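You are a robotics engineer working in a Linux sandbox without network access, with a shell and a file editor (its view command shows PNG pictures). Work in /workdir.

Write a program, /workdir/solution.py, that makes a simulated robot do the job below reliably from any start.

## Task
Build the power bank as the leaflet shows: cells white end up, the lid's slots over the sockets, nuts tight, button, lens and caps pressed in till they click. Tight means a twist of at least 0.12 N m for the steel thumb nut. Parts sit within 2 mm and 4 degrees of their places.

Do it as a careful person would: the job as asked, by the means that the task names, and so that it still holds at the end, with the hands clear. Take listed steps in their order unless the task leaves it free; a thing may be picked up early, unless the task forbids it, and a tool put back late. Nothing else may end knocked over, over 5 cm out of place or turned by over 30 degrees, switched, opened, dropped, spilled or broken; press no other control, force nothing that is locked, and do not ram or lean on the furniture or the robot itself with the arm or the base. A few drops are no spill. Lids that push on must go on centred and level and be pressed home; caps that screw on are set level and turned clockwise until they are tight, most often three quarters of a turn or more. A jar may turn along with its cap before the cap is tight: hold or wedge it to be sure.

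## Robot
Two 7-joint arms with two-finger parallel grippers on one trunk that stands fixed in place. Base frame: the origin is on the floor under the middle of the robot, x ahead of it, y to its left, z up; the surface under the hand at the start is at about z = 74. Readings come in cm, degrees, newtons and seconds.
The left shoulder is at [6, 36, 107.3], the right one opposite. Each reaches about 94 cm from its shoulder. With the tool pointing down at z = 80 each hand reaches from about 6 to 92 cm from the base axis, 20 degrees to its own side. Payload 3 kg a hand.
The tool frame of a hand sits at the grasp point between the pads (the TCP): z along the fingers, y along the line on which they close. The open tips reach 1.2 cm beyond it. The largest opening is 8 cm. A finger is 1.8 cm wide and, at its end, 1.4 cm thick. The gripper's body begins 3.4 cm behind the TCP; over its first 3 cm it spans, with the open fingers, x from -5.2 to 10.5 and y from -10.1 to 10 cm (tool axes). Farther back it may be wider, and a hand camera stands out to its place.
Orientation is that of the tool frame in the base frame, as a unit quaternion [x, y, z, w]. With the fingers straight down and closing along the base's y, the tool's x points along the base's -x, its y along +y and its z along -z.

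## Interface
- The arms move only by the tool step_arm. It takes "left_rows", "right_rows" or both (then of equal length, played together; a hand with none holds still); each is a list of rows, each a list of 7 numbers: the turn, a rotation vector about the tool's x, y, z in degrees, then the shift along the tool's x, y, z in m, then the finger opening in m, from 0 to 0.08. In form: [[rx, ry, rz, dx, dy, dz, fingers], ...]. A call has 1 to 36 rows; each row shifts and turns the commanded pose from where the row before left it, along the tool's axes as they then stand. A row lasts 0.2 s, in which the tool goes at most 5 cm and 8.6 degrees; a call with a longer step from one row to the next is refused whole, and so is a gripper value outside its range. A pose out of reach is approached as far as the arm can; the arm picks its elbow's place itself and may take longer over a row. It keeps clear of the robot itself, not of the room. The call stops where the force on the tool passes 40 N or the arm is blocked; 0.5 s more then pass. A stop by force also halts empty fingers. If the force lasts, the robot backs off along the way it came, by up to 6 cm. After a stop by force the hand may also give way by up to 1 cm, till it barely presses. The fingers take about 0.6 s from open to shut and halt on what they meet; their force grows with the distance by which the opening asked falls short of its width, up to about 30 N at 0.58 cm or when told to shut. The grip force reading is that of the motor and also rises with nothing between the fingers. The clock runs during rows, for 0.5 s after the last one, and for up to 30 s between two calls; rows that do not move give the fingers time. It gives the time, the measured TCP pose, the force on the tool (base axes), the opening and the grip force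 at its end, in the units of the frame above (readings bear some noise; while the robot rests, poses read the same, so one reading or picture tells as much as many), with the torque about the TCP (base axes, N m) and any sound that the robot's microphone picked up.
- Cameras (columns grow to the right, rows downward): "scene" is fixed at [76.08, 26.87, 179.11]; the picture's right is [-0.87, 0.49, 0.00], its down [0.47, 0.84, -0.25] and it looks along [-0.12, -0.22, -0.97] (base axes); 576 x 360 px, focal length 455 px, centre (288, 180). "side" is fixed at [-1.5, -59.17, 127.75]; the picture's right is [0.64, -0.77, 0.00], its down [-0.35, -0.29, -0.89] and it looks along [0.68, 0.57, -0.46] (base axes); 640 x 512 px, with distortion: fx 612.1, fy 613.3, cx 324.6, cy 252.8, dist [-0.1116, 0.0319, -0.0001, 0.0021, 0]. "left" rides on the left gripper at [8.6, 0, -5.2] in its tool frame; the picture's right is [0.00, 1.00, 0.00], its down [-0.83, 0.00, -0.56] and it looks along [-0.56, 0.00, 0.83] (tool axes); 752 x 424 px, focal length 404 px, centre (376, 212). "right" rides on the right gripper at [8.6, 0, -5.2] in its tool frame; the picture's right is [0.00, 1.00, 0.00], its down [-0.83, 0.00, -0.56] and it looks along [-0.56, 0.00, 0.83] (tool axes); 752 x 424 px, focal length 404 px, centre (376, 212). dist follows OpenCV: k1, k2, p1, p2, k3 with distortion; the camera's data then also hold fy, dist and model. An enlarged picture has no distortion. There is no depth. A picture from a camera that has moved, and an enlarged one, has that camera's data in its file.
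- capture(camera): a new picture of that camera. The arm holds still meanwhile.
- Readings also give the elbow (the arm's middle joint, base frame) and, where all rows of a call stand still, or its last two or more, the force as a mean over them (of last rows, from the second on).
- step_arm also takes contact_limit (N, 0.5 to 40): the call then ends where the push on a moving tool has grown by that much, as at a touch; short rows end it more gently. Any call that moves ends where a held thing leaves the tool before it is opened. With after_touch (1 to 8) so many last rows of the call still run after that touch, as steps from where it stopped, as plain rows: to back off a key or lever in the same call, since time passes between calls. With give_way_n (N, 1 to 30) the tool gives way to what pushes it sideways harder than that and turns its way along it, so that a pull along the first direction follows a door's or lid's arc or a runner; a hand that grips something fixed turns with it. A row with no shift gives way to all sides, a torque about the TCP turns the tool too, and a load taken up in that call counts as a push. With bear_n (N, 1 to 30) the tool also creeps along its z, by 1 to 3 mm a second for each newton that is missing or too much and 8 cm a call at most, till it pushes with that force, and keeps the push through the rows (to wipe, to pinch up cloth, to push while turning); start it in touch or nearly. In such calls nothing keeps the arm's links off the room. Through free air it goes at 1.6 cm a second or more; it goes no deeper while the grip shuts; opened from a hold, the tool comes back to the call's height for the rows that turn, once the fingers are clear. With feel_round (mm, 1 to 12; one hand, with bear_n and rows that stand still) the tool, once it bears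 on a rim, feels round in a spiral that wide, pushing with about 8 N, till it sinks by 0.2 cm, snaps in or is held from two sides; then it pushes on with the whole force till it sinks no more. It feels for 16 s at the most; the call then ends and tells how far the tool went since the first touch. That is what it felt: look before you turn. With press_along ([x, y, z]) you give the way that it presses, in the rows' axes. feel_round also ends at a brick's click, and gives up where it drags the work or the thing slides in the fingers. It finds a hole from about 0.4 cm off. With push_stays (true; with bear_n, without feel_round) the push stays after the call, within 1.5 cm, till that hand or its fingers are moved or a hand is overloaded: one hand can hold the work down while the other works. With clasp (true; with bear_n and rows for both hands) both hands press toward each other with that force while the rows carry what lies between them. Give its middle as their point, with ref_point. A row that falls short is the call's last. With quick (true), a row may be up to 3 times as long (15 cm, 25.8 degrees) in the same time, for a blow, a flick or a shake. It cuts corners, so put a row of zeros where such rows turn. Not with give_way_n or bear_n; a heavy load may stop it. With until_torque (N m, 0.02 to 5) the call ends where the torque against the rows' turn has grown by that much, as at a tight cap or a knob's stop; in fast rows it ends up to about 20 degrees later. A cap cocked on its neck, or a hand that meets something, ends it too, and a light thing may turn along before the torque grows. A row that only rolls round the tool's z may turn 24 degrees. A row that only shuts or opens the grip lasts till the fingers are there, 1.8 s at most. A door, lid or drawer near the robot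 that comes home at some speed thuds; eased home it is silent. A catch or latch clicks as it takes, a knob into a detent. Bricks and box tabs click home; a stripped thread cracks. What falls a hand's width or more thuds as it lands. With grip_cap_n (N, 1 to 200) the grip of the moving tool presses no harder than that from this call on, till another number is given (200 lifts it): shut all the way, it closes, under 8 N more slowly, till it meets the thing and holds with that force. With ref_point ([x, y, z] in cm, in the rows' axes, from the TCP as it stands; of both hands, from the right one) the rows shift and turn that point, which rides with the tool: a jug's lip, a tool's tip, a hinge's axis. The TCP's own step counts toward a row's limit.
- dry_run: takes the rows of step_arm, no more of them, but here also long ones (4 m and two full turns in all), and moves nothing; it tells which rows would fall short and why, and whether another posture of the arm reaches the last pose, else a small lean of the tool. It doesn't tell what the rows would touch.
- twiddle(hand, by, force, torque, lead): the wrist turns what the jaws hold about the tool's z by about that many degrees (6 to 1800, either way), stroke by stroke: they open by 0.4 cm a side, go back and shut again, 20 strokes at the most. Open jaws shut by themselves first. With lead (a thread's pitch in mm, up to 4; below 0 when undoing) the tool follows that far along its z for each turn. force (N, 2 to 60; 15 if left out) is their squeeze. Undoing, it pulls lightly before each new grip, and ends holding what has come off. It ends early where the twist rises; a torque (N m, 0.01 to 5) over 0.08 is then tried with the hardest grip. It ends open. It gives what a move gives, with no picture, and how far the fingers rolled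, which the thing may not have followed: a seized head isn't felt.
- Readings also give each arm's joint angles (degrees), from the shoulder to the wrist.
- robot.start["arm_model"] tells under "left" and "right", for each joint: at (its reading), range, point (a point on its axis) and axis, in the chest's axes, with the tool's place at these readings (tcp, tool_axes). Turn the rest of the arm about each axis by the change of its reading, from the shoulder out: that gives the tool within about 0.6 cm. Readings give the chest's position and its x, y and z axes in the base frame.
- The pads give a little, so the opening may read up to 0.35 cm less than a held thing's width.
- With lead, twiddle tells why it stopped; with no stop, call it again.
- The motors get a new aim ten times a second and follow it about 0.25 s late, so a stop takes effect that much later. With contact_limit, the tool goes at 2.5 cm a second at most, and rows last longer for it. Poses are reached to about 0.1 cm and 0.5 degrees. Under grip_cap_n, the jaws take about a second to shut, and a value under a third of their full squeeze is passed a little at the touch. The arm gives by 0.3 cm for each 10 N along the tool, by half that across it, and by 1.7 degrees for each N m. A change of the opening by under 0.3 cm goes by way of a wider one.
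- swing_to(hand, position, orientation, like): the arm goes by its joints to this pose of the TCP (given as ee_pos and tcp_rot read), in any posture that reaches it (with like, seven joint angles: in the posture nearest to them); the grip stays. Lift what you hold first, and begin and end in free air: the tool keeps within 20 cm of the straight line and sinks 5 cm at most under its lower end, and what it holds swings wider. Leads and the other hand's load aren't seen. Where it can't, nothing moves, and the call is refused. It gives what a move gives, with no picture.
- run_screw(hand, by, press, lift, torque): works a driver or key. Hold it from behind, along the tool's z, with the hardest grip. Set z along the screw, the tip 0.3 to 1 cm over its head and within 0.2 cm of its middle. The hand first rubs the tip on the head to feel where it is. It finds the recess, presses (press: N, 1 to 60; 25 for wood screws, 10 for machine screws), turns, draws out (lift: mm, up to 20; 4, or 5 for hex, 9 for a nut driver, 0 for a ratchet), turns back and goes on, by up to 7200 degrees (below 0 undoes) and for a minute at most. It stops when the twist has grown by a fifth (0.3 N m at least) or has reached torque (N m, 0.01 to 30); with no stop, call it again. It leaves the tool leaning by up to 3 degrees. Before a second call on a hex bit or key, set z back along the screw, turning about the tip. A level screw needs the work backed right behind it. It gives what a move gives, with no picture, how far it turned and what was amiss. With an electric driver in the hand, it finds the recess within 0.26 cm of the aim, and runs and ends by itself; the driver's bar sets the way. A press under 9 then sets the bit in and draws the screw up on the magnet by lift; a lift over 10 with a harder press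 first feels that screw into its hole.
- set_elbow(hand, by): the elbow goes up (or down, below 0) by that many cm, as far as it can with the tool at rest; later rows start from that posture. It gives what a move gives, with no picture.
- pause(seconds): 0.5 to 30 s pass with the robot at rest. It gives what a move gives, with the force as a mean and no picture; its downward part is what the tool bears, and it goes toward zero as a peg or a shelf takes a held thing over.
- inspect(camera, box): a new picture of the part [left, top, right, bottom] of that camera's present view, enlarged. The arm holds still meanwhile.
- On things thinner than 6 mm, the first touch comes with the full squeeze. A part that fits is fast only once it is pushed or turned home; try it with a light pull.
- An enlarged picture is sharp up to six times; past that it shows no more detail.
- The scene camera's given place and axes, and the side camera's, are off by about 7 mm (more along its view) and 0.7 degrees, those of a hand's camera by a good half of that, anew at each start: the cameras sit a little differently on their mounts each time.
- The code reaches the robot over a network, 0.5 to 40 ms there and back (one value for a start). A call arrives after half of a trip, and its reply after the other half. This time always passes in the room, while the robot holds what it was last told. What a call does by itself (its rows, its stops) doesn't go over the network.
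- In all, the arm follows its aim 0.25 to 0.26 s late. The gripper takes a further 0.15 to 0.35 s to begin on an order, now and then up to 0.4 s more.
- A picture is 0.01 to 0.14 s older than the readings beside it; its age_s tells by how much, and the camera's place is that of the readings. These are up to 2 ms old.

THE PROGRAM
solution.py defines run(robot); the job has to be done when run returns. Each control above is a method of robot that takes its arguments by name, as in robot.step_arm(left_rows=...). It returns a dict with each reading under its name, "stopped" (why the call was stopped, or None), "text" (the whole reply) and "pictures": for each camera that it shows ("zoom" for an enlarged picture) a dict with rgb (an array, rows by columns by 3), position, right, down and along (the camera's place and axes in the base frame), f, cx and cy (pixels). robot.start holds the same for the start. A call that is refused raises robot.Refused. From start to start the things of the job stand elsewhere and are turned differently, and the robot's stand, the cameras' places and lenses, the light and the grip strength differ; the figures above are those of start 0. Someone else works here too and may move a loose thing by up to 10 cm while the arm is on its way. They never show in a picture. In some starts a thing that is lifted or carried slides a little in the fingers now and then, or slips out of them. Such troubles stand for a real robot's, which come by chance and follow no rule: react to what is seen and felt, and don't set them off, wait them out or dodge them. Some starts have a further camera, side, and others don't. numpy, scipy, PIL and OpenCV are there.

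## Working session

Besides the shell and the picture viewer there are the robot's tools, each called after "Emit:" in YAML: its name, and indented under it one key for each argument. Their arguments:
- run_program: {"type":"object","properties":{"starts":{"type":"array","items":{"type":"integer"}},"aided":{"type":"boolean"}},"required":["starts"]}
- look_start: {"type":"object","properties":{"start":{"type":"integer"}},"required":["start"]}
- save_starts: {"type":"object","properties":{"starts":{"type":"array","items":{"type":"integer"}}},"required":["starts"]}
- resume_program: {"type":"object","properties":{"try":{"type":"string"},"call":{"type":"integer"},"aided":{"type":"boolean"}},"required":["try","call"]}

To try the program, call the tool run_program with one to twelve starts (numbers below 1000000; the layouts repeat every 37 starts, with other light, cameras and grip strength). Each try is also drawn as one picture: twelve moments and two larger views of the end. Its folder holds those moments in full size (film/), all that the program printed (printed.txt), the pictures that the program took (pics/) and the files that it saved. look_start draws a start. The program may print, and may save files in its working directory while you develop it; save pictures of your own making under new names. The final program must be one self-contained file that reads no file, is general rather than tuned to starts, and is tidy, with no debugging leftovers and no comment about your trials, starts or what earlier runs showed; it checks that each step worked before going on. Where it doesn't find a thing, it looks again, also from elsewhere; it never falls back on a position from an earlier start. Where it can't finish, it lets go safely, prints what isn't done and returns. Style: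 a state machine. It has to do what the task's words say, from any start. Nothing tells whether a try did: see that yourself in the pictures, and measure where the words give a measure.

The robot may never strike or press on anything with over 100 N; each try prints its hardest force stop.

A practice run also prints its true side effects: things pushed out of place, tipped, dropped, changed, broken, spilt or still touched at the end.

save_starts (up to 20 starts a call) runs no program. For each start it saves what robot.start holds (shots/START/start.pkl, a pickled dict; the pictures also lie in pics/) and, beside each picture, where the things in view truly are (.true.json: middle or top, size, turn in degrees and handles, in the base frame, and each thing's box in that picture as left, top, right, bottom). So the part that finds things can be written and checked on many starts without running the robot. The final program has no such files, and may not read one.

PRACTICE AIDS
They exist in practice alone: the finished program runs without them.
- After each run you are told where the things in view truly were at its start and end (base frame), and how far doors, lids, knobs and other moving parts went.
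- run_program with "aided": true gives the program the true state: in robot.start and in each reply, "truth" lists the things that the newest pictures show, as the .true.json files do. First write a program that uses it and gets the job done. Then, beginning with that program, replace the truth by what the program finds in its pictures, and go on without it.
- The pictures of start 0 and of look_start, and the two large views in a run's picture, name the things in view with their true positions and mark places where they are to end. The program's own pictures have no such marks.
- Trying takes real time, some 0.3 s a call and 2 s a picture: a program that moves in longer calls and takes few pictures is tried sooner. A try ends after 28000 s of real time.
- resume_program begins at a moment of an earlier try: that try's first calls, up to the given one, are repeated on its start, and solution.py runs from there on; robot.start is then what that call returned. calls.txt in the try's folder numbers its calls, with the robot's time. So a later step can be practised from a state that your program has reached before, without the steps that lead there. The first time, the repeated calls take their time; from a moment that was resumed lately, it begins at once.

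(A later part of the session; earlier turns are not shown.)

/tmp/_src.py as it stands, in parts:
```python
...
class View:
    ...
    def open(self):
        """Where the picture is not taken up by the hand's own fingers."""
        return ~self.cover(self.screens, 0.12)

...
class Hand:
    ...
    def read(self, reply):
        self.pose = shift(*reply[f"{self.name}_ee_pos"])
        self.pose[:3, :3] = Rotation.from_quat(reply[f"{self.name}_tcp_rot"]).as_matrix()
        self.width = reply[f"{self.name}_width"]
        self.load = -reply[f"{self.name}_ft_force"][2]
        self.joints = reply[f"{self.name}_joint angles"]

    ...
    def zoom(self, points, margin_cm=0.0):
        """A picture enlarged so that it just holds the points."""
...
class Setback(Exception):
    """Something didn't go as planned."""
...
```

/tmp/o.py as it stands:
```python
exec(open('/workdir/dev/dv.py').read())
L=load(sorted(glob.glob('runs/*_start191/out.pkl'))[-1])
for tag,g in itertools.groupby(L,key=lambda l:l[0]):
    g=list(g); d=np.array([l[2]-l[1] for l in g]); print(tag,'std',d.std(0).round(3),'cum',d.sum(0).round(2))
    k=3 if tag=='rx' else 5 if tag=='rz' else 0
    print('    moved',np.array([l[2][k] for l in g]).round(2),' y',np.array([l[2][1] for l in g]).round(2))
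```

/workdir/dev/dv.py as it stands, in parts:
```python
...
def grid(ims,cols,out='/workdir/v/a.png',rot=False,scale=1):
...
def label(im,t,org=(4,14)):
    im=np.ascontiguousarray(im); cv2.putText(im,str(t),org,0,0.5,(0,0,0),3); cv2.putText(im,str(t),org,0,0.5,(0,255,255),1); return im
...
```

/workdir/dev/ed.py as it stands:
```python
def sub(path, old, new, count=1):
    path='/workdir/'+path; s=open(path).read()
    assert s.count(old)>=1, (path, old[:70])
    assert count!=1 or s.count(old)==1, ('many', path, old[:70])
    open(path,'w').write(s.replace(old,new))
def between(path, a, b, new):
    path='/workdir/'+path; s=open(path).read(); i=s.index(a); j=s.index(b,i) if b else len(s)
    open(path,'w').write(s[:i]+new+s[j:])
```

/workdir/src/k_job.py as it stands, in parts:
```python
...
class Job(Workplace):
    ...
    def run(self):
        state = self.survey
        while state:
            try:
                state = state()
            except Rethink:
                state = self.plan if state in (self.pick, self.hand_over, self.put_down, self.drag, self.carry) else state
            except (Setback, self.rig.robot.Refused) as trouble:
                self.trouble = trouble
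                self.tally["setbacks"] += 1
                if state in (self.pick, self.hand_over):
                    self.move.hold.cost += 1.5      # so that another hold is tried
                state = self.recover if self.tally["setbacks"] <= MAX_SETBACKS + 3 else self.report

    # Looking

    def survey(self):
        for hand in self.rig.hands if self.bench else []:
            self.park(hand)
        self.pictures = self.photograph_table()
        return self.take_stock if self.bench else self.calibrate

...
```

View /workdir/v/b.png

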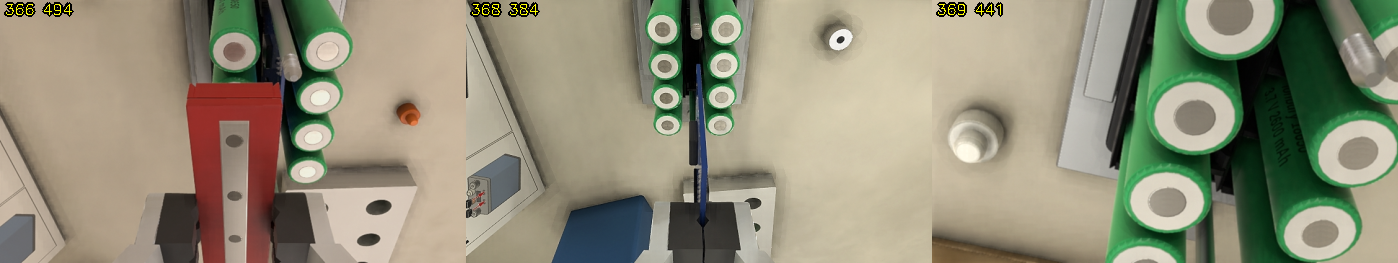

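View /workdir/v/a.png

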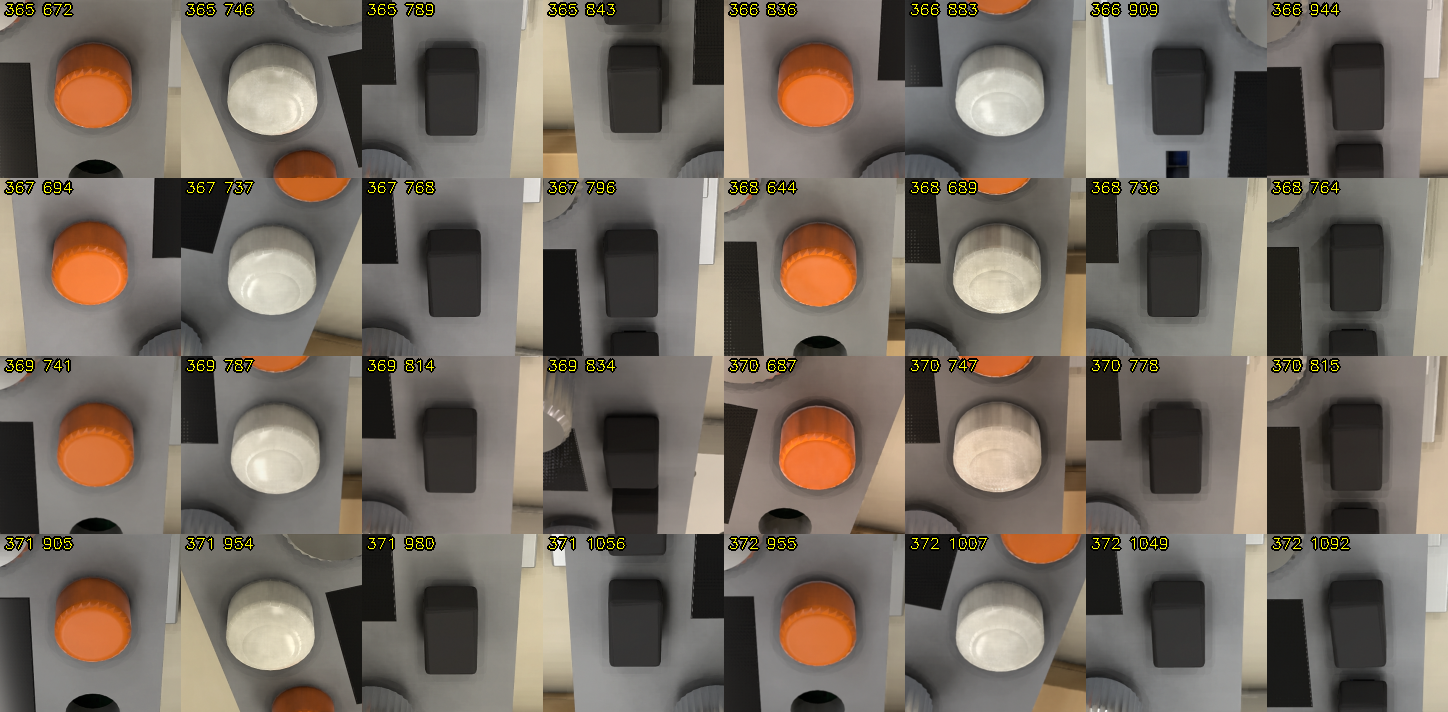

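```bash
cd /workdir && export OMP_NUM_THREADS=1 && ls runs/056_start366/pics | grep png | sort -n | awk -F_ '$1>430&&$1<500' | tr '\n' ' '; echo; ls runs/056_start369/pics | grep png | sort -n | awk -F_ '$1>430&&$1<490' | tr '\n' ' '; python3 - <<'E'
exec(open('/workdir/dev/dv.py').read())
ims=[]
for r,a,b in(('366',440,493),('369',442,490)):
    for p in sorted(glob.glob(f'runs/056_start{r}/pics/*zoom.png'),key=lambda p:int(os.path.basename(p).split('_')[0])):
        n=int(os.path.basename(p).split('_')[0])
        if a<n<b: ims.append(label(cv2.resize(cv2.imread(p),None,fx=.45,fy=.45,interpolation=cv2.INTER_AREA),f'{r} {n}'))
grid(ims,4)
E
```

```text
437_zoom.png 448_zoom.png 451_zoom.png 462_zoom.png 475_zoom.png 480_zoom.png 494_zoom.png 
433_zoom.png 441_zoom.png 449_zoom.png 459_zoom.png 471_zoom.png 480_zoom.png 
```

View /workdir/v/a.png

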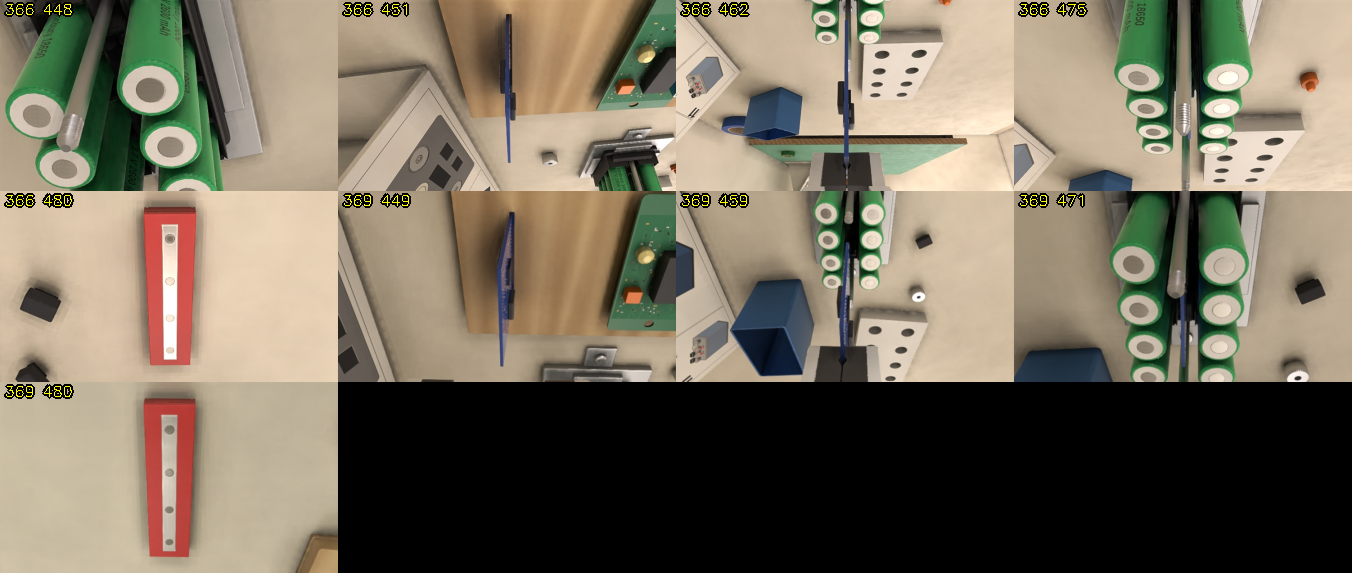

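```bash
cd /workdir && for r in runs/056_*; do echo "$r surveys $(( $(grep -c capture $r/calls.txt)/6 )) at $(grep capture $r/calls.txt | awk 'NR%6==1{printf "%d ", $2}') twiddles $(grep -c twiddle $r/calls.txt)"; done; cat dev/dbg.py | head -150
```

```text
runs/056_start365 surveys 1 at 7  twiddles 8
runs/056_start366 surveys 2 at 6 1238  twiddles 8
runs/056_start367 surveys 1 at 7  twiddles 10
runs/056_start368 surveys 1 at 6  twiddles 9
runs/056_start369 surveys 2 at 6 207  twiddles 10
runs/056_start370 surveys 1 at 6  twiddles 10
runs/056_start371 surveys 2 at 6 560  twiddles 10
runs/056_start372 surveys 3 at 7 706 1395  twiddles 10
# ---- debug wrapper ----
import io,resource,traceback,os
class Spy:
    def __init__(s,robot,n=0): s.robot=robot; s.start=robot.start; s.Refused=robot.Refused; s.n=n; s.t=robot.start.get('time_s',0)
    def __getattr__(s,name):
        def f(**k):
            s.n+=1
            if time.time()-T0>CUT*60: raise TimeoutError('real-time cut-off')
            dropping=name=='step_arm' and inject(k)
            try: r=getattr(s.robot,name)(**k)
            except s.Refused as e: note(f'   #{s.n} {name} REFUSED {e}'); raise
            if dropping: r['stopped']='the held thing left the tool'; r['text']+='\nINJECTED left the tool'
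            s.t=r.get('time_s',s.t)
            if 'truth' in r and r['truth']: s.truth=r['truth']
            if name in('capture','inspect'): return r
            txt=' | '.join(l for l in r['text'].split('\n') if l and not l.startswith(('left_','right_','chest','time_s','truth','left joints','right joints')))
            txt=txt.replace("the force on the tool changed by as much as was asked; the commanded pose now lies on the row's line, as far along as the tool got",'TOUCH')
            if name=='dry_run':
                if 'every row is in reach' not in txt: note(f'   #{s.n} dry {txt[:260]}')
                return r
            hs=[h for h in('left','right') if h+'_rows' in k or k.get('hand')==h]; o={a:b for a,b in k.items() if not a.endswith('_rows') and a!='hand'}
            d=[]
            for h in hs:
                H=getattr(JOB.rig,h); p=np.array(r[h+'_ee_pos'])
                d.append(f"{h[0].upper()}{len(k.get(h+'_rows',[]))} {p[0]:.2f},{p[1]:.2f},{p[2]-74:.2f} err{(p-H.aim[:3,3]).round(2)} F{np.round(r.get(h+'_mean force',r[h+'_ft_force']),1)} w{r[h+'_width']} q{','.join(str(round(a)) for a in r[h+'_joint angles'])}")
            note(f"   #{s.n} {s.t:.0f}s {name[:4]} {' '.join(d)} {o or ''} {txt[:300]}")
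            return r
        return f
T0=time.time(); CUT=40; DROPS={}; TODO=[]
def startno(): return int(os.getcwd().split('start')[-1]) if 'start' in os.getcwd() else 0
def inject(k):
    """TODO: list of (step index, state, share of the way)"""
    J=JOB
    if not J.held or not J.steps: return False
    key=J.held.hand.name+'_rows'; rows=k.get(key,[])
    for item in TODO:
        if item[0]==STEPS.index(J.step) and J.now in item[1] and len(rows)>=8 and 'contact_limit' not in k:
            flat_=[i for i in range(len(rows))]; n=max(1,min(int(item[2]*len(rows)),len(rows)-1,29)); TODO.remove(item)
            wide=min(J.held.hand.width+.7,8)/100; more=(rows[n:n+3]+[[0]*7]*3)[:3]
            k[key]=rows[:n]+[[*r[:6],wide] for r in more]+[[0,0,0,0,0,0,0]]*4; return True
    return False
def note(*a):
    with open('log.txt','a') as f: print(*a,file=f)
def globs():
    g={f'k{i}':k for i,k in enumerate(KINDS)}; g.update({f's{i}':k.shape for i,k in enumerate(KINDS)}); g.update({f'step{i}':s for i,s in enumerate(STEPS)})
    g.update(BASE=BASE,TRAY=TRAY,RACK=RACK,LEAFLET=LEAFLET); return g
def snap(J,state):
    ids={id(v):k for k,v in globs().items()}; ids.update({id(J.rig):'rig',id(J.rig.left):'left',id(J.rig.right):'right'})
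    class P(pickle.Pickler):
        def persistent_id(s,o):
            if isinstance(o,type) and o.__name__ in globals() and globals()[o.__name__] is o and o.__module__==Job.__module__: return 'class:'+o.__name__
            return ids.get(id(o))
        def reducer_override(s,o):
            if type(o).__module__==Job.__module__ and not isinstance(o,type):
                return (object.__new__,(type(o),),o.__dict__)
            return NotImplemented
    b=io.BytesIO(); d={k:v for k,v in J.__dict__.items() if k not in('rig','pictures','trouble') and not callable(v)}
    P(b).dump(dict(job=d,hands={h.name:{k:v for k,v in h.__dict__.items() if k!='rig'} for h in J.rig.hands}))
    with open('states.pkl','ab') as f: pickle.dump((J.rig.robot.n,state,b.getvalue()),f)
def unsnap(J,blob):
    g=globs(); g.update(rig=J.rig,left=J.rig.left,right=J.rig.right)
    class U(pickle.Unpickler):
        def persistent_load(s,k): return globals()[k[6:]] if k.startswith('class:') else g[k]
    d=U(io.BytesIO(blob)).load(); J.__dict__.update(d['job'])
    for h in J.rig.hands: h.__dict__.update(d['hands'][h.name])
def stream(path):
    with open(path,'rb') as f:
        while True:
            try: yield pickle.load(f)
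            except EOFError: return
def shot(tag,views,kind,before,after,score):
    vs=[dict(view=1,png=cv2.imencode('.jpg',v.rgb,[1,96,cv2.IMWRITE_JPEG_SAMPLING_FACTOR,cv2.IMWRITE_JPEG_SAMPLING_FACTOR_444])[1].tobytes(),f=v.f,cx=v.centre[0]+.5,cy=v.centre[1]+.5,tool=v.tool,mount=inverse(v.tool)@v.pose,width=getattr(v,'width',8)) for v in views]
    with open('looks.pkl','ab') as f: pickle.dump(dict(n=JOB.rig.robot.n,tag=tag,views=vs,kind=kind.name,before=before,after=after,score=score),f)
    note(f"  look#{JOB.rig.robot.n} {tag} {kind.name} score {score:.2f} moved",None if after is None else np.r_[after[:3,3]-before[:3,3],untwist(after@inverse(before))[3:]].round(2))
RECENT=[]
_pic2=Hand.picture
def _picture2(self,box=None):
    v=_pic2(self,box); RECENT.append(v); del RECENT[:-4]; return v
Hand.picture=_picture2
def pmode(p):
    u=p.pose[2,:3]; k=np.abs(u).argmax(); return ('+-'[int(u[k]<0)]+'xyz'[k])+('' if abs(u[k])>.997 else f'~{math.degrees(math.acos(abs(u[k]))):.0f}')
def mdesc(m): return f"{m.name}{m.hand.name[0].upper()}t{angle_between(m.tool[:3,2],-EZ):.0f}y{tool_yaw(m.tool):.0f}o{m.opening:.2f}^{m.rise:.2f}c{m.cost:.1f}"
_route=next_route
def next_route(*a,**k):
    r=_route(*a,**k); note('  route',r and (r[0].part.kind.name,pmode(r[0].part),r[0].part.middle.round(2)),r and ' > '.join(map(mdesc,r))); return r
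def run(robot):
    global JOB
    n=0
    if RESUME:
        n,sname,blob=[x for x in stream(f'/workdir/{RESUME[0]}/states.pkl') if x[0]==RESUME[1]][RESUME[2] if len(RESUME)>2 else -1]
        fake=dict(f=403.7,cx=376,cy=212,rgb=np.zeros((424,752,3))); robot.start['pictures']=dict(left=fake,right=fake)
    J=JOB=Job(Spy(robot,n)); events=[]
    if RESUME:
        unsnap(J,blob)
        for h in J.rig.hands: h.read(robot.start)
    if not RESUME and (keepsteps:=PART.get(int(os.getcwd().split('start')[-1]) if 'start' in os.getcwd() else 0,PART.get(None))):
        J.steps=[STEPS[k] for k in keepsteps]; ts0=J.take_stock
    instrument(J); TODO.extend(DROPS.get(startno(),DROPS.get(None,[]))); J.now=''
    def wrapstate(name):
        f=getattr(J,name)
        def g():
            kn=J.step.kind.name if J.steps else ''
            note(f"== #{J.rig.robot.n} {J.rig.robot.t:.0f}s cpu{time.process_time():.0f} {name} {kn}({STEPS.index(J.step) if J.steps else 20})")
            J.now=name
            if name in SNAPS: snap(J,name)
            try: return f()
            except Setback as e:
                note('!! SETBACK',e); events.append(f'#{J.rig.robot.n} {str(e)[:75]}')
                if SKIP and 'no way' in str(e) and J.step.kind.small and not J.held: J.steps.pop(0); return J.choose
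                raise
            except J.rig.robot.Refused as e: events.append(f'#{J.rig.robot.n} refused {e}'); raise
        g.__name__=name; setattr(J,name,g)
    for name in STATES:
        if hasattr(J,name): wrapstate(name)
    if RESUME: J.survey,first=getattr(J,sname),J.survey; old=J.survey; J.survey=lambda:(setattr(J,'survey',first),old)[1]
    try: J.run()
    except Exception: print(traceback.format_exc()[-900:])
    try: judge(robot)
    except Exception: print(traceback.format_exc()[-300:])
    print(f'{J.rig.robot.t:.0f}s calls {J.rig.robot.n} cpu {time.process_time():.0f} MB {resource.getrusage(0).ru_maxrss//1000}',*events[:8],sep='; ')
def judge(robot):
    T=robot.capture(camera='scene').get('truth')
    if not T or JOB.steps: return
    keep('end',T); D=JOB.bench.base; out=[]; h=JOB.rig.right; top=apply(JOB.datum,(0,0,10.1))
    JOB.travel(h,h.seeing(top,24,tipped(0,0),180) if h.reaches(h.seeing(top,24,tipped(0,0),180)) else h.seeing(top,24,tipped(30,15),30))
    h.zoom(apply(JOB.datum,[(x,y,10.1) for x in(-2,2) for y in(-2,2)]),1.); keep('endview',RECENT[-1]); T2=getattr(JOB.rig.robot,'truth',[]); JOB.park(h)
    T=T+[t for t in T2 if t['name'] not in [u['name'] for u in T]]
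    for nm,kind in(('power button',BUTTON),('torch lens',LENS),('dust cap',CAP),('steel thumb nut',NUT),('power bank lid',LID),('lithium cell',CELL),('upright charging board',CHARGER),('contact bar',BAR),('socket board',SOCKET_BOARD),('aluminium sleeve',SLEEVE)):
        for t in T:
            if t['name']==nm:
                off=min((apply(inverse(D),t['centre'])-s.place-kind.middle for s in STEPS if s.kind is kind),key=np.linalg.norm)
                bad=np.linalg.norm(off)>.19 or t['tilt']>3
                if bad or kind in PLUGS: out.append(f"{kind.name[:3]}{'!' if bad else ''}"+','.join(str(round(10*x)) for x in off)+(f"t{t['tilt']}" if t['tilt'] else ''))
    print('judge',*out)
STATES='survey calibrate take_stock choose examine plan pick measure hand_over put_down drag carry enter go_back tighten press check find_lid recover let_go give_up finish report'.split()
SNAPS={'choose','plan','press','tighten','check','recover','finish','enter','measure'}
def instrument(J):
    ts,hs,mh,fih,hov,inp=J.take_stock,J.has_slid,J.measure_hold,J.fits_in_hand,J.hover,J.in_place; F=[]
    def take_stock():
        J.surveys=getattr(J,'surveys',0)+1; keep('out' if J.surveys==1 else f'out{J.rig.robot.n}',dict(truth=J.rig.robot.start.get('truth'),survey=[dict(hand=h.name,full=w,tiles=t) for h,w,t in J.pictures],cal={h.name:dict(mount=h.mount,base=J.datum) for h in J.rig.hands}))
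        s=ts(); B=J.bench; note('  stock',' '.join(f'{p.kind.name[:4]}{pmode(p)}@{p.middle[0]:.1f},{p.middle[1]:.1f}:{p.score:.2f}' for p in B.loose),'missing',[k.name for k in KINDS if B.missing(k)]); return s
    J.take_stock=take_stock
    def fits(*h):
        F.clear()
        for f in fih(*h): F.append(f); yield f
    J.fits_in_hand=fits
    def has_slid():
        held=J.held; r=hs(); b=max(F,key=lambda f:f[0]); shot('hand',RECENT[-1:],held.kind,held.part.pose,b[1],b[0]); note(f'  as thought {F[0][0]:.2f}','SLID' if r else ''); return r
    J.has_slid=has_slid
    def measure_hold(helper):
```

```bash
cd /workdir && python3 - <<'E'
import sys; sys.path.insert(0,'/workdir/dev')
from ed import *
sub('src/k_job.py','''                self.trouble = trouble
                self.tally["setbacks"] += 1
                if state in''','''                self.count_setback(trouble)
                if state in''')
sub('src/k_job.py','''else self.report

    # Looking
''','''else self.report

    def count_setback(self, trouble):
        self.trouble = trouble
        self.tally["setbacks"] += 1
        print(f"Setback: {trouble}.")

    # Looking
''')
sub('src/k_job.py','''        self.tally["setbacks"] += 1
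        self.trouble = Setback(f"the {target.kind.name} doesn't sit as it should")
''','''        self.count_setback(Setback(f"the {target.kind.name} doesn't sit as it should"))
''')
E
cat dev/o.py; dev/mk dev/dbg.py dev/o.py
```

```text
CUT=70
2925 solution.py
```

Emit:
run_program:
  starts: [373,374,375,376,377,378,379,380,381]
  aided: true

```text
start 373: the program ran to its end; ended at 1444 s after 808 calls; force stops 0; side effects: none; picture: runs/057_start373/film.png
truly, at the start (base frame, cm): lithium cell middle [48.5, 29.0, 77.2], turned -32.0 degrees; lithium cell middle [50.5, 17.2, 77.6], turned -62.0 degrees; lithium cell middle [49.1, 13.0, 77.6], turned -15.0 degrees; lithium cell middle [47.6, 8.9, 77.6], turned 32.0 degrees; lithium cell middle [80.7, 16.0, 77.2], turned 12.0 degrees; lithium cell middle [81.0, 23.3, 77.2], turned 158.0 degrees; lithium cell middle [53.6, 11.4, 77.6], turned 173.0 degrees; lithium cell middle [62.4, 3.8, 77.2], turned 83.0 degrees; upright charging board middle [76.2, -22.0, 77.4], turned -90.0 degrees; contact bar middle [50.8, -26.1, 74.4], turned -124.0 degrees; contact bar middle [43.1, -40.0, 74.4], turned 78.0 degrees; socket board middle [67.5, -22.0, 76.7], turned -90.0 degrees; aluminium sleeve middle [79.7, -6.5, 77.9], turned -116.0 degrees; power bank lid middle [74.5, -36.0, 76.5], turned -90.0 degrees; steel thumb nut middle [61.2, -27.4, 76.0], turned 114.0 degrees; steel thumb nut middle [43.4, -31.6, 74.6], turned -12.0 degrees
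truly, at the end (base frame, cm): lithium cell middle [70.7, -8.1, 78.3], turned -93.0 degrees; lithium cell middle [70.7, -6.0, 78.3], turned -74.0 degrees; lithium cell middle [67.4, -6.0, 78.3], turned -40.0 degrees; lithium cell middle [67.4, -8.1, 78.3], turned -69.0 degrees; lithium cell middle [67.4, -1.8, 78.3], turned -93.0 degrees; lithium cell middle [70.7, -3.9, 78.3], turned 124.0 degrees; lithium cell middle [67.4, -4.0, 78.3], turned 163.0 degrees; lithium cell middle [70.7, -1.8, 78.3], turned 128.0 degrees; upright charging board middle [69.1, -5.0, 78.1], turned -90.0 degrees; contact bar middle [70.7, -5.0, 81.4], turned -90.0 degrees; contact bar middle [67.4, -5.0, 81.4], turned 90.0 degrees; socket board middle [69.0, -5.0, 82.4], turned -90.0 degrees; aluminium sleeve middle [69.0, -5.0, 79.0], turned -90.0 degrees; power bank lid middle [69.1, -4.9, 83.2], turned -90.0 degrees; steel thumb nut middle [69.0, -1.2, 84.2], turned 94.0 degrees; steel thumb nut middle [69.0, -8.8, 84.2], turned -19.0 degrees
The power bank is built.
judge
1444s calls 807 cpu 88 MB 370

start 374: the program ran to its end; ended at 1508 s after 875 calls; force stops 0; side effects: none; picture: runs/057_start374/film.png
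truly, at the start (base frame, cm): lithium cell middle [71.1, 38.1, 77.2], turned 86.0 degrees; lithium cell middle [65.6, 28.2, 77.6], turned -51.0 degrees; lithium cell middle [65.0, 23.8, 77.6], turned -4.0 degrees; lithium cell middle [64.4, 19.5, 77.6], turned 43.0 degrees; lithium cell middle [80.1, 29.1, 77.2], turned 6.0 degrees; lithium cell middle [70.4, 27.5, 77.6], turned 137.0 degrees; lithium cell middle [69.8, 23.2, 77.6], turned -176.0 degrees; lithium cell middle [80.5, 7.6, 77.2], turned 56.0 degrees; upright charging board middle [76.2, -12.0, 77.4], turned -90.0 degrees; contact bar middle [61.4, 1.0, 74.4], turned 95.0 degrees; contact bar middle [63.4, -24.7, 75.8], turned 37.0 degrees; socket board middle [67.5, -12.0, 76.7], turned -90.0 degrees; aluminium sleeve middle [52.6, 12.7, 77.9], turned -148.0 degrees; power bank lid middle [74.5, -26.0, 76.5], turned -90.0 degrees; steel thumb nut middle [43.7, -14.4, 74.6], turned -123.0 degrees; steel thumb nut middle [36.2, -18.1, 74.6], turned 179.0 degrees
truly, at the end (base frame, cm): lithium cell middle [70.7, 8.2, 78.3], turned 102.0 degrees; lithium cell middle [70.7, 3.9, 78.3], turned -88.0 degrees; lithium cell middle [67.4, 1.8, 78.3], turned 35.0 degrees; lithium cell middle [67.4, 6.0, 78.3], turned 35.0 degrees; lithium cell middle [70.6, 1.8, 78.3], turned 52.0 degrees; lithium cell middle [70.7, 6.1, 78.3], turned 101.0 degrees; lithium cell middle [67.4, 8.1, 78.3], turned -107.0 degrees; lithium cell middle [67.4, 3.9, 78.3], turned 12.0 degrees; upright charging board middle [69.0, 5.0, 78.1], turned -90.0 degrees; contact bar middle [67.4, 5.0, 81.4], turned 90.0 degrees; contact bar middle [70.7, 5.0, 81.4], turned 89.0 degrees; socket board middle [69.0, 5.0, 82.4], turned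 -91.0 degrees; aluminium sleeve middle [69.0, 5.0, 79.0], turned -90.0 degrees; power bank lid middle [69.0, 5.0, 83.2], turned -90.0 degrees; steel thumb nut middle [69.0, 1.2, 84.2], turned -161.0 degrees; steel thumb nut middle [69.0, 8.8, 84.2], turned 174.0 degrees
Setback: the right hand didn't get hold of the contact bar.
The power bank is built.
judge
1508s calls 874 cpu 86 MB 369; #435 the right hand didn't get hold of the contact bar

start 375: the program ran to its end; ended at 1912 s after 1157 calls; force stops 0; side effects: none; picture: runs/057_start375/film.png
truly, at the start (base frame, cm): lithium cell middle [72.6, 26.4, 77.2], turned 162.0 degrees; lithium cell middle [70.5, 11.8, 77.6], turned -41.0 degrees; lithium cell middle [70.7, 7.4, 77.6], turned 6.0 degrees; lithium cell middle [64.3, -1.9, 77.2], turned 29.0 degrees; lithium cell middle [68.6, 26.3, 77.2], turned 166.0 degrees; lithium cell middle [75.3, 11.9, 77.6], turned 147.0 degrees; lithium cell middle [82.6, 10.5, 77.2], turned -42.0 degrees; lithium cell middle [87.2, 8.8, 77.2], turned 125.0 degrees; upright charging board middle [86.2, -27.0, 77.4], turned -90.0 degrees; contact bar middle [50.1, -32.3, 74.4], turned -109.0 degrees; contact bar middle [87.9, -56.0, 74.4], turned -39.0 degrees; socket board middle [77.5, -27.0, 76.7], turned -90.0 degrees; aluminium sleeve middle [85.4, 23.0, 77.9], turned -148.0 degrees; power bank lid middle [84.5, -41.0, 76.5], turned -90.0 degrees; steel thumb nut middle [79.0, -36.4, 76.0], turned 63.0 degrees; steel thumb nut middle [57.2, -37.5, 74.6], turned -6.0 degrees
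truly, at the end (base frame, cm): lithium cell middle [80.7, -11.1, 78.3], turned 131.0 degrees; lithium cell middle [80.7, -8.9, 78.3], turned 17.0 degrees; lithium cell middle [80.6, -13.1, 78.3], turned -27.0 degrees; lithium cell middle [80.7, -6.8, 78.3], turned -61.0 degrees; lithium cell middle [77.4, -6.8, 78.3], turned -134.0 degrees; lithium cell middle [77.3, -13.2, 78.3], turned 114.0 degrees; lithium cell middle [77.4, -8.9, 78.3], turned -137.0 degrees; lithium cell middle [77.4, -11.1, 78.3], turned 79.0 degrees; upright charging board middle [79.1, -10.0, 78.1], turned -90.0 degrees; contact bar middle [80.6, -10.0, 81.4], turned -90.0 degrees; contact bar middle [77.4, -10.0, 81.4], turned 90.0 degrees; socket board middle [79.0, -10.0, 82.4], turned -91.0 degrees; aluminium sleeve middle [79.0, -10.0, 79.0], turned -90.0 degrees; power bank lid middle [79.0, -10.0, 83.2], turned -90.0 degrees; steel thumb nut middle [79.0, -6.2, 84.2], turned 47.0 degrees; steel thumb nut middle [79.0, -13.8, 84.2], turned -21.0 degrees
Setback: the right hand was stopped on its way: stopped in row 12 (right hand): the held thing left the tool; the commanded pose is now the measured one.
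Setback: the right hand was stopped on its way: stopped in row 8 (right hand): the held thing left the tool; the commanded pose is now the measured one.
Setback: the cap has left the right hand.
The power bank is built.
judge
1912s calls 1156 cpu 134 MB 380; #500 the socket board lies otherwise than it was thought to; #574 the right hand was stopped on its way: stopped in row 12 (right hand): the ; #895 the right hand was stopped on its way: stopped in row 8 (right hand): the h; #1037 the cap has left the right hand

start 376: the program ran to its end; ended at 1575 s after 923 calls; force stops 0; side effects: none; picture: runs/057_start376/film.png
truly, at the start (base frame, cm): lithium cell middle [54.2, 39.9, 77.2], turned 47.0 degrees; lithium cell middle [50.9, 20.4, 77.2], turned -127.0 degrees; lithium cell middle [60.6, 25.8, 77.6], turned 4.0 degrees; lithium cell middle [54.2, 11.4, 77.2], turned 11.0 degrees; lithium cell middle [65.4, 34.6, 77.6], turned 98.0 degrees; lithium cell middle [70.8, 34.1, 77.2], turned 61.0 degrees; lithium cell middle [65.4, 25.8, 77.6], turned -168.0 degrees; lithium cell middle [63.4, 6.0, 77.2], turned 120.0 degrees; upright charging board middle [76.2, -12.0, 77.4], turned -90.0 degrees; contact bar middle [71.4, -4.0, 74.6], turned -173.0 degrees; contact bar middle [43.7, -24.1, 74.4], turned -102.0 degrees; socket board middle [67.5, -12.0, 76.7], turned -90.0 degrees; aluminium sleeve middle [78.1, 19.2, 77.9], turned 54.0 degrees; power bank lid middle [74.5, -26.0, 76.5], turned -90.0 degrees; steel thumb nut middle [58.7, 9.3, 74.6], turned -35.0 degrees; steel thumb nut middle [50.0, -8.6, 74.6], turned -23.0 degrees
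truly, at the end (base frame, cm): lithium cell middle [70.7, 3.9, 78.3], turned 2.0 degrees; lithium cell middle [70.7, 6.0, 78.3], turned -157.0 degrees; lithium cell middle [67.4, 6.0, 78.3], turned -11.0 degrees; lithium cell middle [70.7, 1.8, 78.3], turned -51.0 degrees; lithium cell middle [67.3, 1.8, 78.3], turned 127.0 degrees; lithium cell middle [70.7, 8.1, 78.3], turned 78.0 degrees; lithium cell middle [67.4, 4.0, 78.3], turned 173.0 degrees; lithium cell middle [67.4, 8.1, 78.3], turned 149.0 degrees; upright charging board middle [68.9, 5.0, 78.1], turned -90.0 degrees; contact bar middle [67.4, 5.0, 81.4], turned -90.0 degrees; contact bar middle [70.7, 5.0, 81.4], turned -90.0 degrees; socket board middle [69.0, 5.0, 82.4], turned -90.0 degrees; aluminium sleeve middle [69.0, 5.0, 79.0], turned 90.0 degrees; power bank lid middle [69.0, 5.0, 83.2], turned -90.0 degrees; steel thumb nut middle [69.0, 1.2, 84.2], turned -100.0 degrees; steel thumb nut middle [69.0, 8.8, 84.2], turned -42.0 degrees
Setback: the right hand was stopped on its way: stopped in row 24 (right hand): the held thing left the tool; the commanded pose is now the measured one.
The power bank is built.
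judge
1575s calls 922 cpu 95 MB 410; #496 the right hand was stopped on its way: stopped in row 24 (right hand): the ; #596 the socket board lies otherwise than it was thought to; #652 the lid lies otherwise than it was thought to

start 377: the program ran to its end; ended at 1757 s after 1067 calls; force stops 0; side effects: none; picture: runs/057_start377/film.png
truly, at the start (base frame, cm): lithium cell middle [47.2, 30.7, 77.2], turned -20.0 degrees; lithium cell middle [60.4, 31.6, 77.6], turned -38.0 degrees; lithium cell middle [60.8, 27.2, 77.6], turned 9.0 degrees; lithium cell middle [61.2, 22.8, 77.6], turned 56.0 degrees; lithium cell middle [79.4, 38.3, 77.2], turned -98.0 degrees; lithium cell middle [65.2, 32.0, 77.6], turned 150.0 degrees; lithium cell middle [65.6, 27.6, 77.6], turned -163.0 degrees; lithium cell middle [67.3, 17.3, 77.2], turned 64.0 degrees; upright charging board middle [76.2, -12.0, 77.4], turned -90.0 degrees; contact bar middle [56.0, 6.7, 74.4], turned 172.0 degrees; contact bar middle [89.6, -28.0, 74.4], turned -103.0 degrees; socket board middle [67.5, -12.0, 76.7], turned -90.0 degrees; aluminium sleeve middle [76.0, 20.5, 77.9], turned 1.0 degrees; power bank lid middle [74.5, -26.0, 76.5], turned -90.0 degrees; steel thumb nut middle [78.5, -4.6, 74.6], turned 75.0 degrees; steel thumb nut middle [47.2, 1.1, 74.6], turned -35.0 degrees
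truly, at the end (base frame, cm): lithium cell middle [70.7, 1.8, 78.3], turned 27.0 degrees; lithium cell middle [67.4, 4.0, 78.3], turned -54.0 degrees; lithium cell middle [70.7, 3.9, 78.3], turned -25.0 degrees; lithium cell middle [67.4, 1.8, 78.3], turned 90.0 degrees; lithium cell middle [70.6, 8.1, 78.3], turned -77.0 degrees; lithium cell middle [67.4, 6.0, 78.3], turned 131.0 degrees; lithium cell middle [67.4, 8.2, 78.3], turned -107.0 degrees; lithium cell middle [70.7, 6.1, 78.3], turned 19.0 degrees; upright charging board middle [68.9, 5.0, 78.1], turned -90.0 degrees; contact bar middle [70.7, 5.0, 81.4], turned 91.0 degrees; contact bar middle [67.4, 5.0, 81.4], turned -90.0 degrees; socket board middle [69.0, 5.0, 82.4], turned -89.0 degrees; aluminium sleeve middle [69.0, 5.0, 79.0], turned 91.0 degrees; power bank lid middle [69.0, 5.0, 83.2], turned -90.0 degrees; steel thumb nut middle [69.0, 1.2, 84.2], turned 25.0 degrees; steel thumb nut middle [69.0, 8.8, 84.2], turned -54.0 degrees
Setback: the left hand was stopped on its way: stopped in row 10 (left hand): the held thing left the tool; the commanded pose is now the measured one.
Setback: the left hand met something on its way down to the sleeve.
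Setback: the left hand met something on its way down to the sleeve.
Setback: the right hand was stopped on its way: stopped in row 17 (right hand): the held thing left the tool; the commanded pose is now the measured one.
The power bank is built.
judge
1757s calls 1066 cpu 155 MB 411; #536 the left hand was stopped on its way: stopped in row 10 (left hand): the he; #587 the left hand met something on its way down to the sleeve; #640 the left hand met something on its way down to the sleeve; #949 the right hand was stopped on its way: stopped in row 17 (right hand): the

start 378: the program ran to its end; ended at 1839 s after 1099 calls; force stops 0; side effects: none; picture: runs/057_start378/film.png
truly, at the start (base frame, cm): lithium cell middle [48.9, 23.9, 77.2], turned -89.0 degrees; lithium cell middle [60.3, 17.5, 77.6], turned -46.0 degrees; lithium cell middle [60.1, 13.1, 77.6], turned 1.0 degrees; lithium cell middle [59.9, 8.8, 77.6], turned 48.0 degrees; lithium cell middle [59.2, 31.1, 77.2], turned 171.0 degrees; lithium cell middle [65.1, 17.3, 77.6], turned 142.0 degrees; lithium cell middle [64.9, 12.9, 77.6], turned -171.0 degrees; lithium cell middle [72.0, 12.2, 77.2], turned 40.0 degrees; upright charging board middle [76.2, -22.0, 77.4], turned -90.0 degrees; contact bar middle [48.0, -37.6, 74.4], turned -68.0 degrees; contact bar middle [48.4, -15.9, 74.4], turned 116.0 degrees; socket board middle [67.5, -22.0, 76.7], turned -90.0 degrees; aluminium sleeve middle [80.1, -4.3, 77.9], turned -63.0 degrees; power bank lid middle [74.5, -36.0, 76.5], turned -90.0 degrees; steel thumb nut middle [58.4, -6.5, 74.6], turned -106.0 degrees; steel thumb nut middle [68.4, -51.1, 74.6], turned -53.0 degrees
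truly, at the end (base frame, cm): lithium cell middle [70.7, -1.9, 78.3], turned -76.0 degrees; lithium cell middle [67.4, -4.0, 78.3], turned -58.0 degrees; lithium cell middle [67.4, -8.2, 78.3], turned -116.0 degrees; lithium cell middle [70.7, -8.2, 78.3], turned 7.0 degrees; lithium cell middle [70.7, -6.1, 78.3], turned 125.0 degrees; lithium cell middle [67.4, -1.9, 78.3], turned -155.0 degrees; lithium cell middle [67.4, -6.1, 78.3], turned -178.0 degrees; lithium cell middle [70.6, -4.0, 78.3], turned 11.0 degrees; upright charging board middle [68.9, -5.0, 78.1], turned -90.0 degrees; contact bar middle [67.4, -5.0, 81.4], turned -90.0 degrees; contact bar middle [70.7, -5.0, 81.4], turned 90.0 degrees; socket board middle [69.0, -5.0, 82.4], turned -90.0 degrees; aluminium sleeve middle [69.0, -5.0, 79.0], turned -90.0 degrees; power bank lid middle [69.0, -5.0, 83.2], turned -90.0 degrees; steel thumb nut middle [69.0, -8.8, 84.2], turned -100.0 degrees; steel thumb nut middle [69.0, -1.2, 84.2], turned -37.0 degrees
Setback: the right hand was stopped on its way: stopped in row 13 (right hand): the held thing left the tool; the commanded pose is now the measured one.
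Setback: the left hand was stopped on its way: stopped in row 9 (left hand): the held thing left the tool; the commanded pose is now the measured one.
The power bank is built.
judge
1839s calls 1098 cpu 112 MB 387; #678 the right hand was stopped on its way: stopped in row 13 (right hand): the ; #958 the left hand was stopped on its way: stopped in row 9 (left hand): the hel

start 379: the program ran to its end; ended at 1428 s after 853 calls; force stops 0; side effects: none; picture: runs/057_start379/film.png
truly, at the start (base frame, cm): lithium cell middle [47.8, 33.6, 77.2], turned -102.0 degrees; lithium cell middle [52.5, 27.3, 77.2], turned 84.0 degrees; lithium cell middle [60.6, 20.8, 77.6], turned 4.0 degrees; lithium cell middle [55.9, 7.8, 77.2], turned -178.0 degrees; lithium cell middle [73.9, 32.4, 77.2], turned -32.0 degrees; lithium cell middle [77.6, 26.3, 77.2], turned 9.0 degrees; lithium cell middle [65.4, 20.8, 77.6], turned -168.0 degrees; lithium cell middle [57.5, -5.7, 77.2], turned -60.0 degrees; upright charging board middle [76.2, -17.0, 77.4], turned -90.0 degrees; contact bar middle [63.6, -35.6, 75.8], turned 108.0 degrees; contact bar middle [69.6, -44.8, 74.4], turned -152.0 degrees; socket board middle [67.5, -17.0, 76.7], turned -90.0 degrees; aluminium sleeve middle [78.5, 6.9, 77.9], turned -77.0 degrees; power bank lid middle [74.5, -31.0, 76.5], turned -90.0 degrees; steel thumb nut middle [61.4, -6.4, 74.6], turned -9.0 degrees; steel thumb nut middle [47.8, -17.5, 74.6], turned -174.0 degrees
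truly, at the end (base frame, cm): lithium cell middle [70.7, -1.1, 78.3], turned -147.0 degrees; lithium cell middle [67.4, 3.2, 78.3], turned 146.0 degrees; lithium cell middle [67.4, -1.1, 78.3], turned -11.0 degrees; lithium cell middle [70.7, 3.1, 78.3], turned -134.0 degrees; lithium cell middle [70.6, 1.0, 78.3], turned -77.0 degrees; lithium cell middle [67.4, -3.2, 78.3], turned 55.0 degrees; lithium cell middle [67.4, 1.1, 78.3], turned 178.0 degrees; lithium cell middle [70.7, -3.2, 78.3], turned -104.0 degrees; upright charging board middle [68.9, 0.0, 78.1], turned -90.0 degrees; contact bar middle [67.4, 0.0, 81.4], turned 90.0 degrees; contact bar middle [70.6, 0.0, 81.4], turned -90.0 degrees; socket board middle [69.0, 0.0, 82.4], turned -90.0 degrees; aluminium sleeve middle [69.1, 0.0, 79.0], turned -90.0 degrees; power bank lid middle [69.0, 0.1, 83.2], turned -90.0 degrees; steel thumb nut middle [69.0, -3.8, 84.2], turned -36.0 degrees; steel thumb nut middle [69.0, 3.8, 84.2], turned 149.0 degrees
Setback: the contact bar doesn't sit as it should.
The power bank is built.
judge
1428s calls 852 cpu 77 MB 360

start 380: the program ran to its end; ended at 1512 s after 933 calls; force stops 0; side effects: none; picture: runs/057_start380/film.png
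truly, at the start (base frame, cm): lithium cell middle [62.8, 38.8, 77.2], turned 81.0 degrees; lithium cell middle [60.6, 30.2, 77.6], turned -43.0 degrees; lithium cell middle [45.4, 16.4, 77.2], turned 103.0 degrees; lithium cell middle [60.6, 21.4, 77.6], turned 51.0 degrees; lithium cell middle [65.4, 34.6, 77.6], turned 98.0 degrees; lithium cell middle [65.4, 30.2, 77.6], turned 145.0 degrees; lithium cell middle [65.4, 25.8, 77.6], turned -168.0 degrees; lithium cell middle [56.8, 8.0, 77.2], turned 49.0 degrees; upright charging board middle [76.2, -12.0, 77.4], turned -90.0 degrees; contact bar middle [65.4, -21.7, 75.8], turned 43.0 degrees; contact bar middle [80.2, -36.7, 74.4], turned -165.0 degrees; socket board middle [67.5, -12.0, 76.7], turned -90.0 degrees; aluminium sleeve middle [81.7, 40.6, 77.9], turned 67.0 degrees; power bank lid middle [74.5, -26.0, 76.5], turned -90.0 degrees; steel thumb nut middle [53.4, -23.7, 74.6], turned 140.0 degrees; steel thumb nut middle [70.8, 16.1, 74.6], turned -161.0 degrees
truly, at the end (base frame, cm): lithium cell middle [70.7, 8.1, 78.3], turned 94.0 degrees; lithium cell middle [67.3, 4.0, 78.3], turned -77.0 degrees; lithium cell middle [70.6, 6.0, 78.3], turned 83.0 degrees; lithium cell middle [70.6, 3.9, 78.3], turned 4.0 degrees; lithium cell middle [67.4, 8.1, 78.3], turned 142.0 degrees; lithium cell middle [67.4, 6.1, 78.3], turned 115.0 degrees; lithium cell middle [67.3, 1.9, 78.3], turned -124.0 degrees; lithium cell middle [70.6, 1.8, 78.3], turned -12.0 degrees; upright charging board middle [68.9, 5.0, 78.1], turned -91.0 degrees; contact bar middle [70.6, 5.0, 81.4], turned 89.0 degrees; contact bar middle [67.4, 5.0, 81.4], turned -91.0 degrees; socket board middle [69.0, 5.0, 82.4],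 turned -91.0 degrees; aluminium sleeve middle [69.0, 5.0, 79.0], turned 90.0 degrees; power bank lid middle [69.0, 5.0, 83.2], turned -91.0 degrees; steel thumb nut middle [69.0, 8.8, 84.2], turned 168.0 degrees; steel thumb nut middle [69.0, 1.2, 84.2], turned 166.0 degrees
Setback: the left hand was stopped on its way: stopped in row 2 (left hand): the held thing left the tool; the commanded pose is now the measured one.
Setback: the right hand didn't get hold of the button.
The power bank is built.
judge
1512s calls 932 cpu 80 MB 389; #272 the left hand was stopped on its way: stopped in row 2 (left hand): the hel; #683 the right hand didn't get hold of the button

start 381: the program ran to its end; ended at 1491 s after 854 calls; force stops 0; side effects: none; picture: runs/057_start381/film.png
truly, at the start (base frame, cm): lithium cell middle [50.8, 37.1, 77.2], turned 27.0 degrees; lithium cell middle [55.1, 19.4, 77.6], turned -11.0 degrees; lithium cell middle [54.7, 13.2, 77.2], turned 28.0 degrees; lithium cell middle [59.8, 12.0, 77.6], turned 83.0 degrees; lithium cell middle [71.7, 37.7, 77.2], turned -74.0 degrees; lithium cell middle [59.1, 22.0, 77.6], turned 177.0 degrees; lithium cell middle [73.1, 11.7, 77.2], turned 93.0 degrees; lithium cell middle [77.5, 16.8, 77.2], turned -46.0 degrees; upright charging board middle [76.2, -17.0, 77.4], turned -90.0 degrees; contact bar middle [86.1, -32.0, 74.4], turned 70.0 degrees; contact bar middle [50.4, -2.5, 74.4], turned 83.0 degrees; socket board middle [67.5, -17.0, 76.7], turned -90.0 degrees; aluminium sleeve middle [90.0, 28.5, 77.9], turned -39.0 degrees; power bank lid middle [74.5, -31.0, 76.5], turned -90.0 degrees; steel thumb nut middle [58.6, -27.9, 76.0], turned 171.0 degrees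; steel thumb nut middle [72.3, -43.6, 74.6], turned -49.0 degrees
truly, at the end (base frame, cm): lithium cell middle [70.6, 3.2, 78.3], turned 43.0 degrees; lithium cell middle [67.4, -1.0, 78.3], turned -28.0 degrees; lithium cell middle [70.7, -3.1, 78.3], turned -16.0 degrees; lithium cell middle [67.4, -3.1, 78.3], turned 142.0 degrees; lithium cell middle [70.6, 1.1, 78.3], turned -118.0 degrees; lithium cell middle [67.4, 1.1, 78.3], turned 161.0 degrees; lithium cell middle [67.3, 3.1, 78.3], turned 166.0 degrees; lithium cell middle [70.7, -1.1, 78.3], turned -78.0 degrees; upright charging board middle [68.9, 0.0, 78.1], turned -90.0 degrees; contact bar middle [67.4, 0.1, 81.4], turned 90.0 degrees; contact bar middle [70.6, 0.0, 81.4], turned 91.0 degrees; socket board middle [69.0, 0.0, 82.4], turned -90.0 degrees; aluminium sleeve middle [69.0, 0.1, 79.0], turned -90.0 degrees; power bank lid middle [69.0, 0.0, 83.2], turned -90.0 degrees; steel thumb nut middle [69.0, -3.8, 84.2], turned 147.0 degrees; steel thumb nut middle [69.0, 3.8, 84.2], turned -59.0 degrees
The power bank is built.
judge
1491s calls 853 cpu 78 MB 370
```

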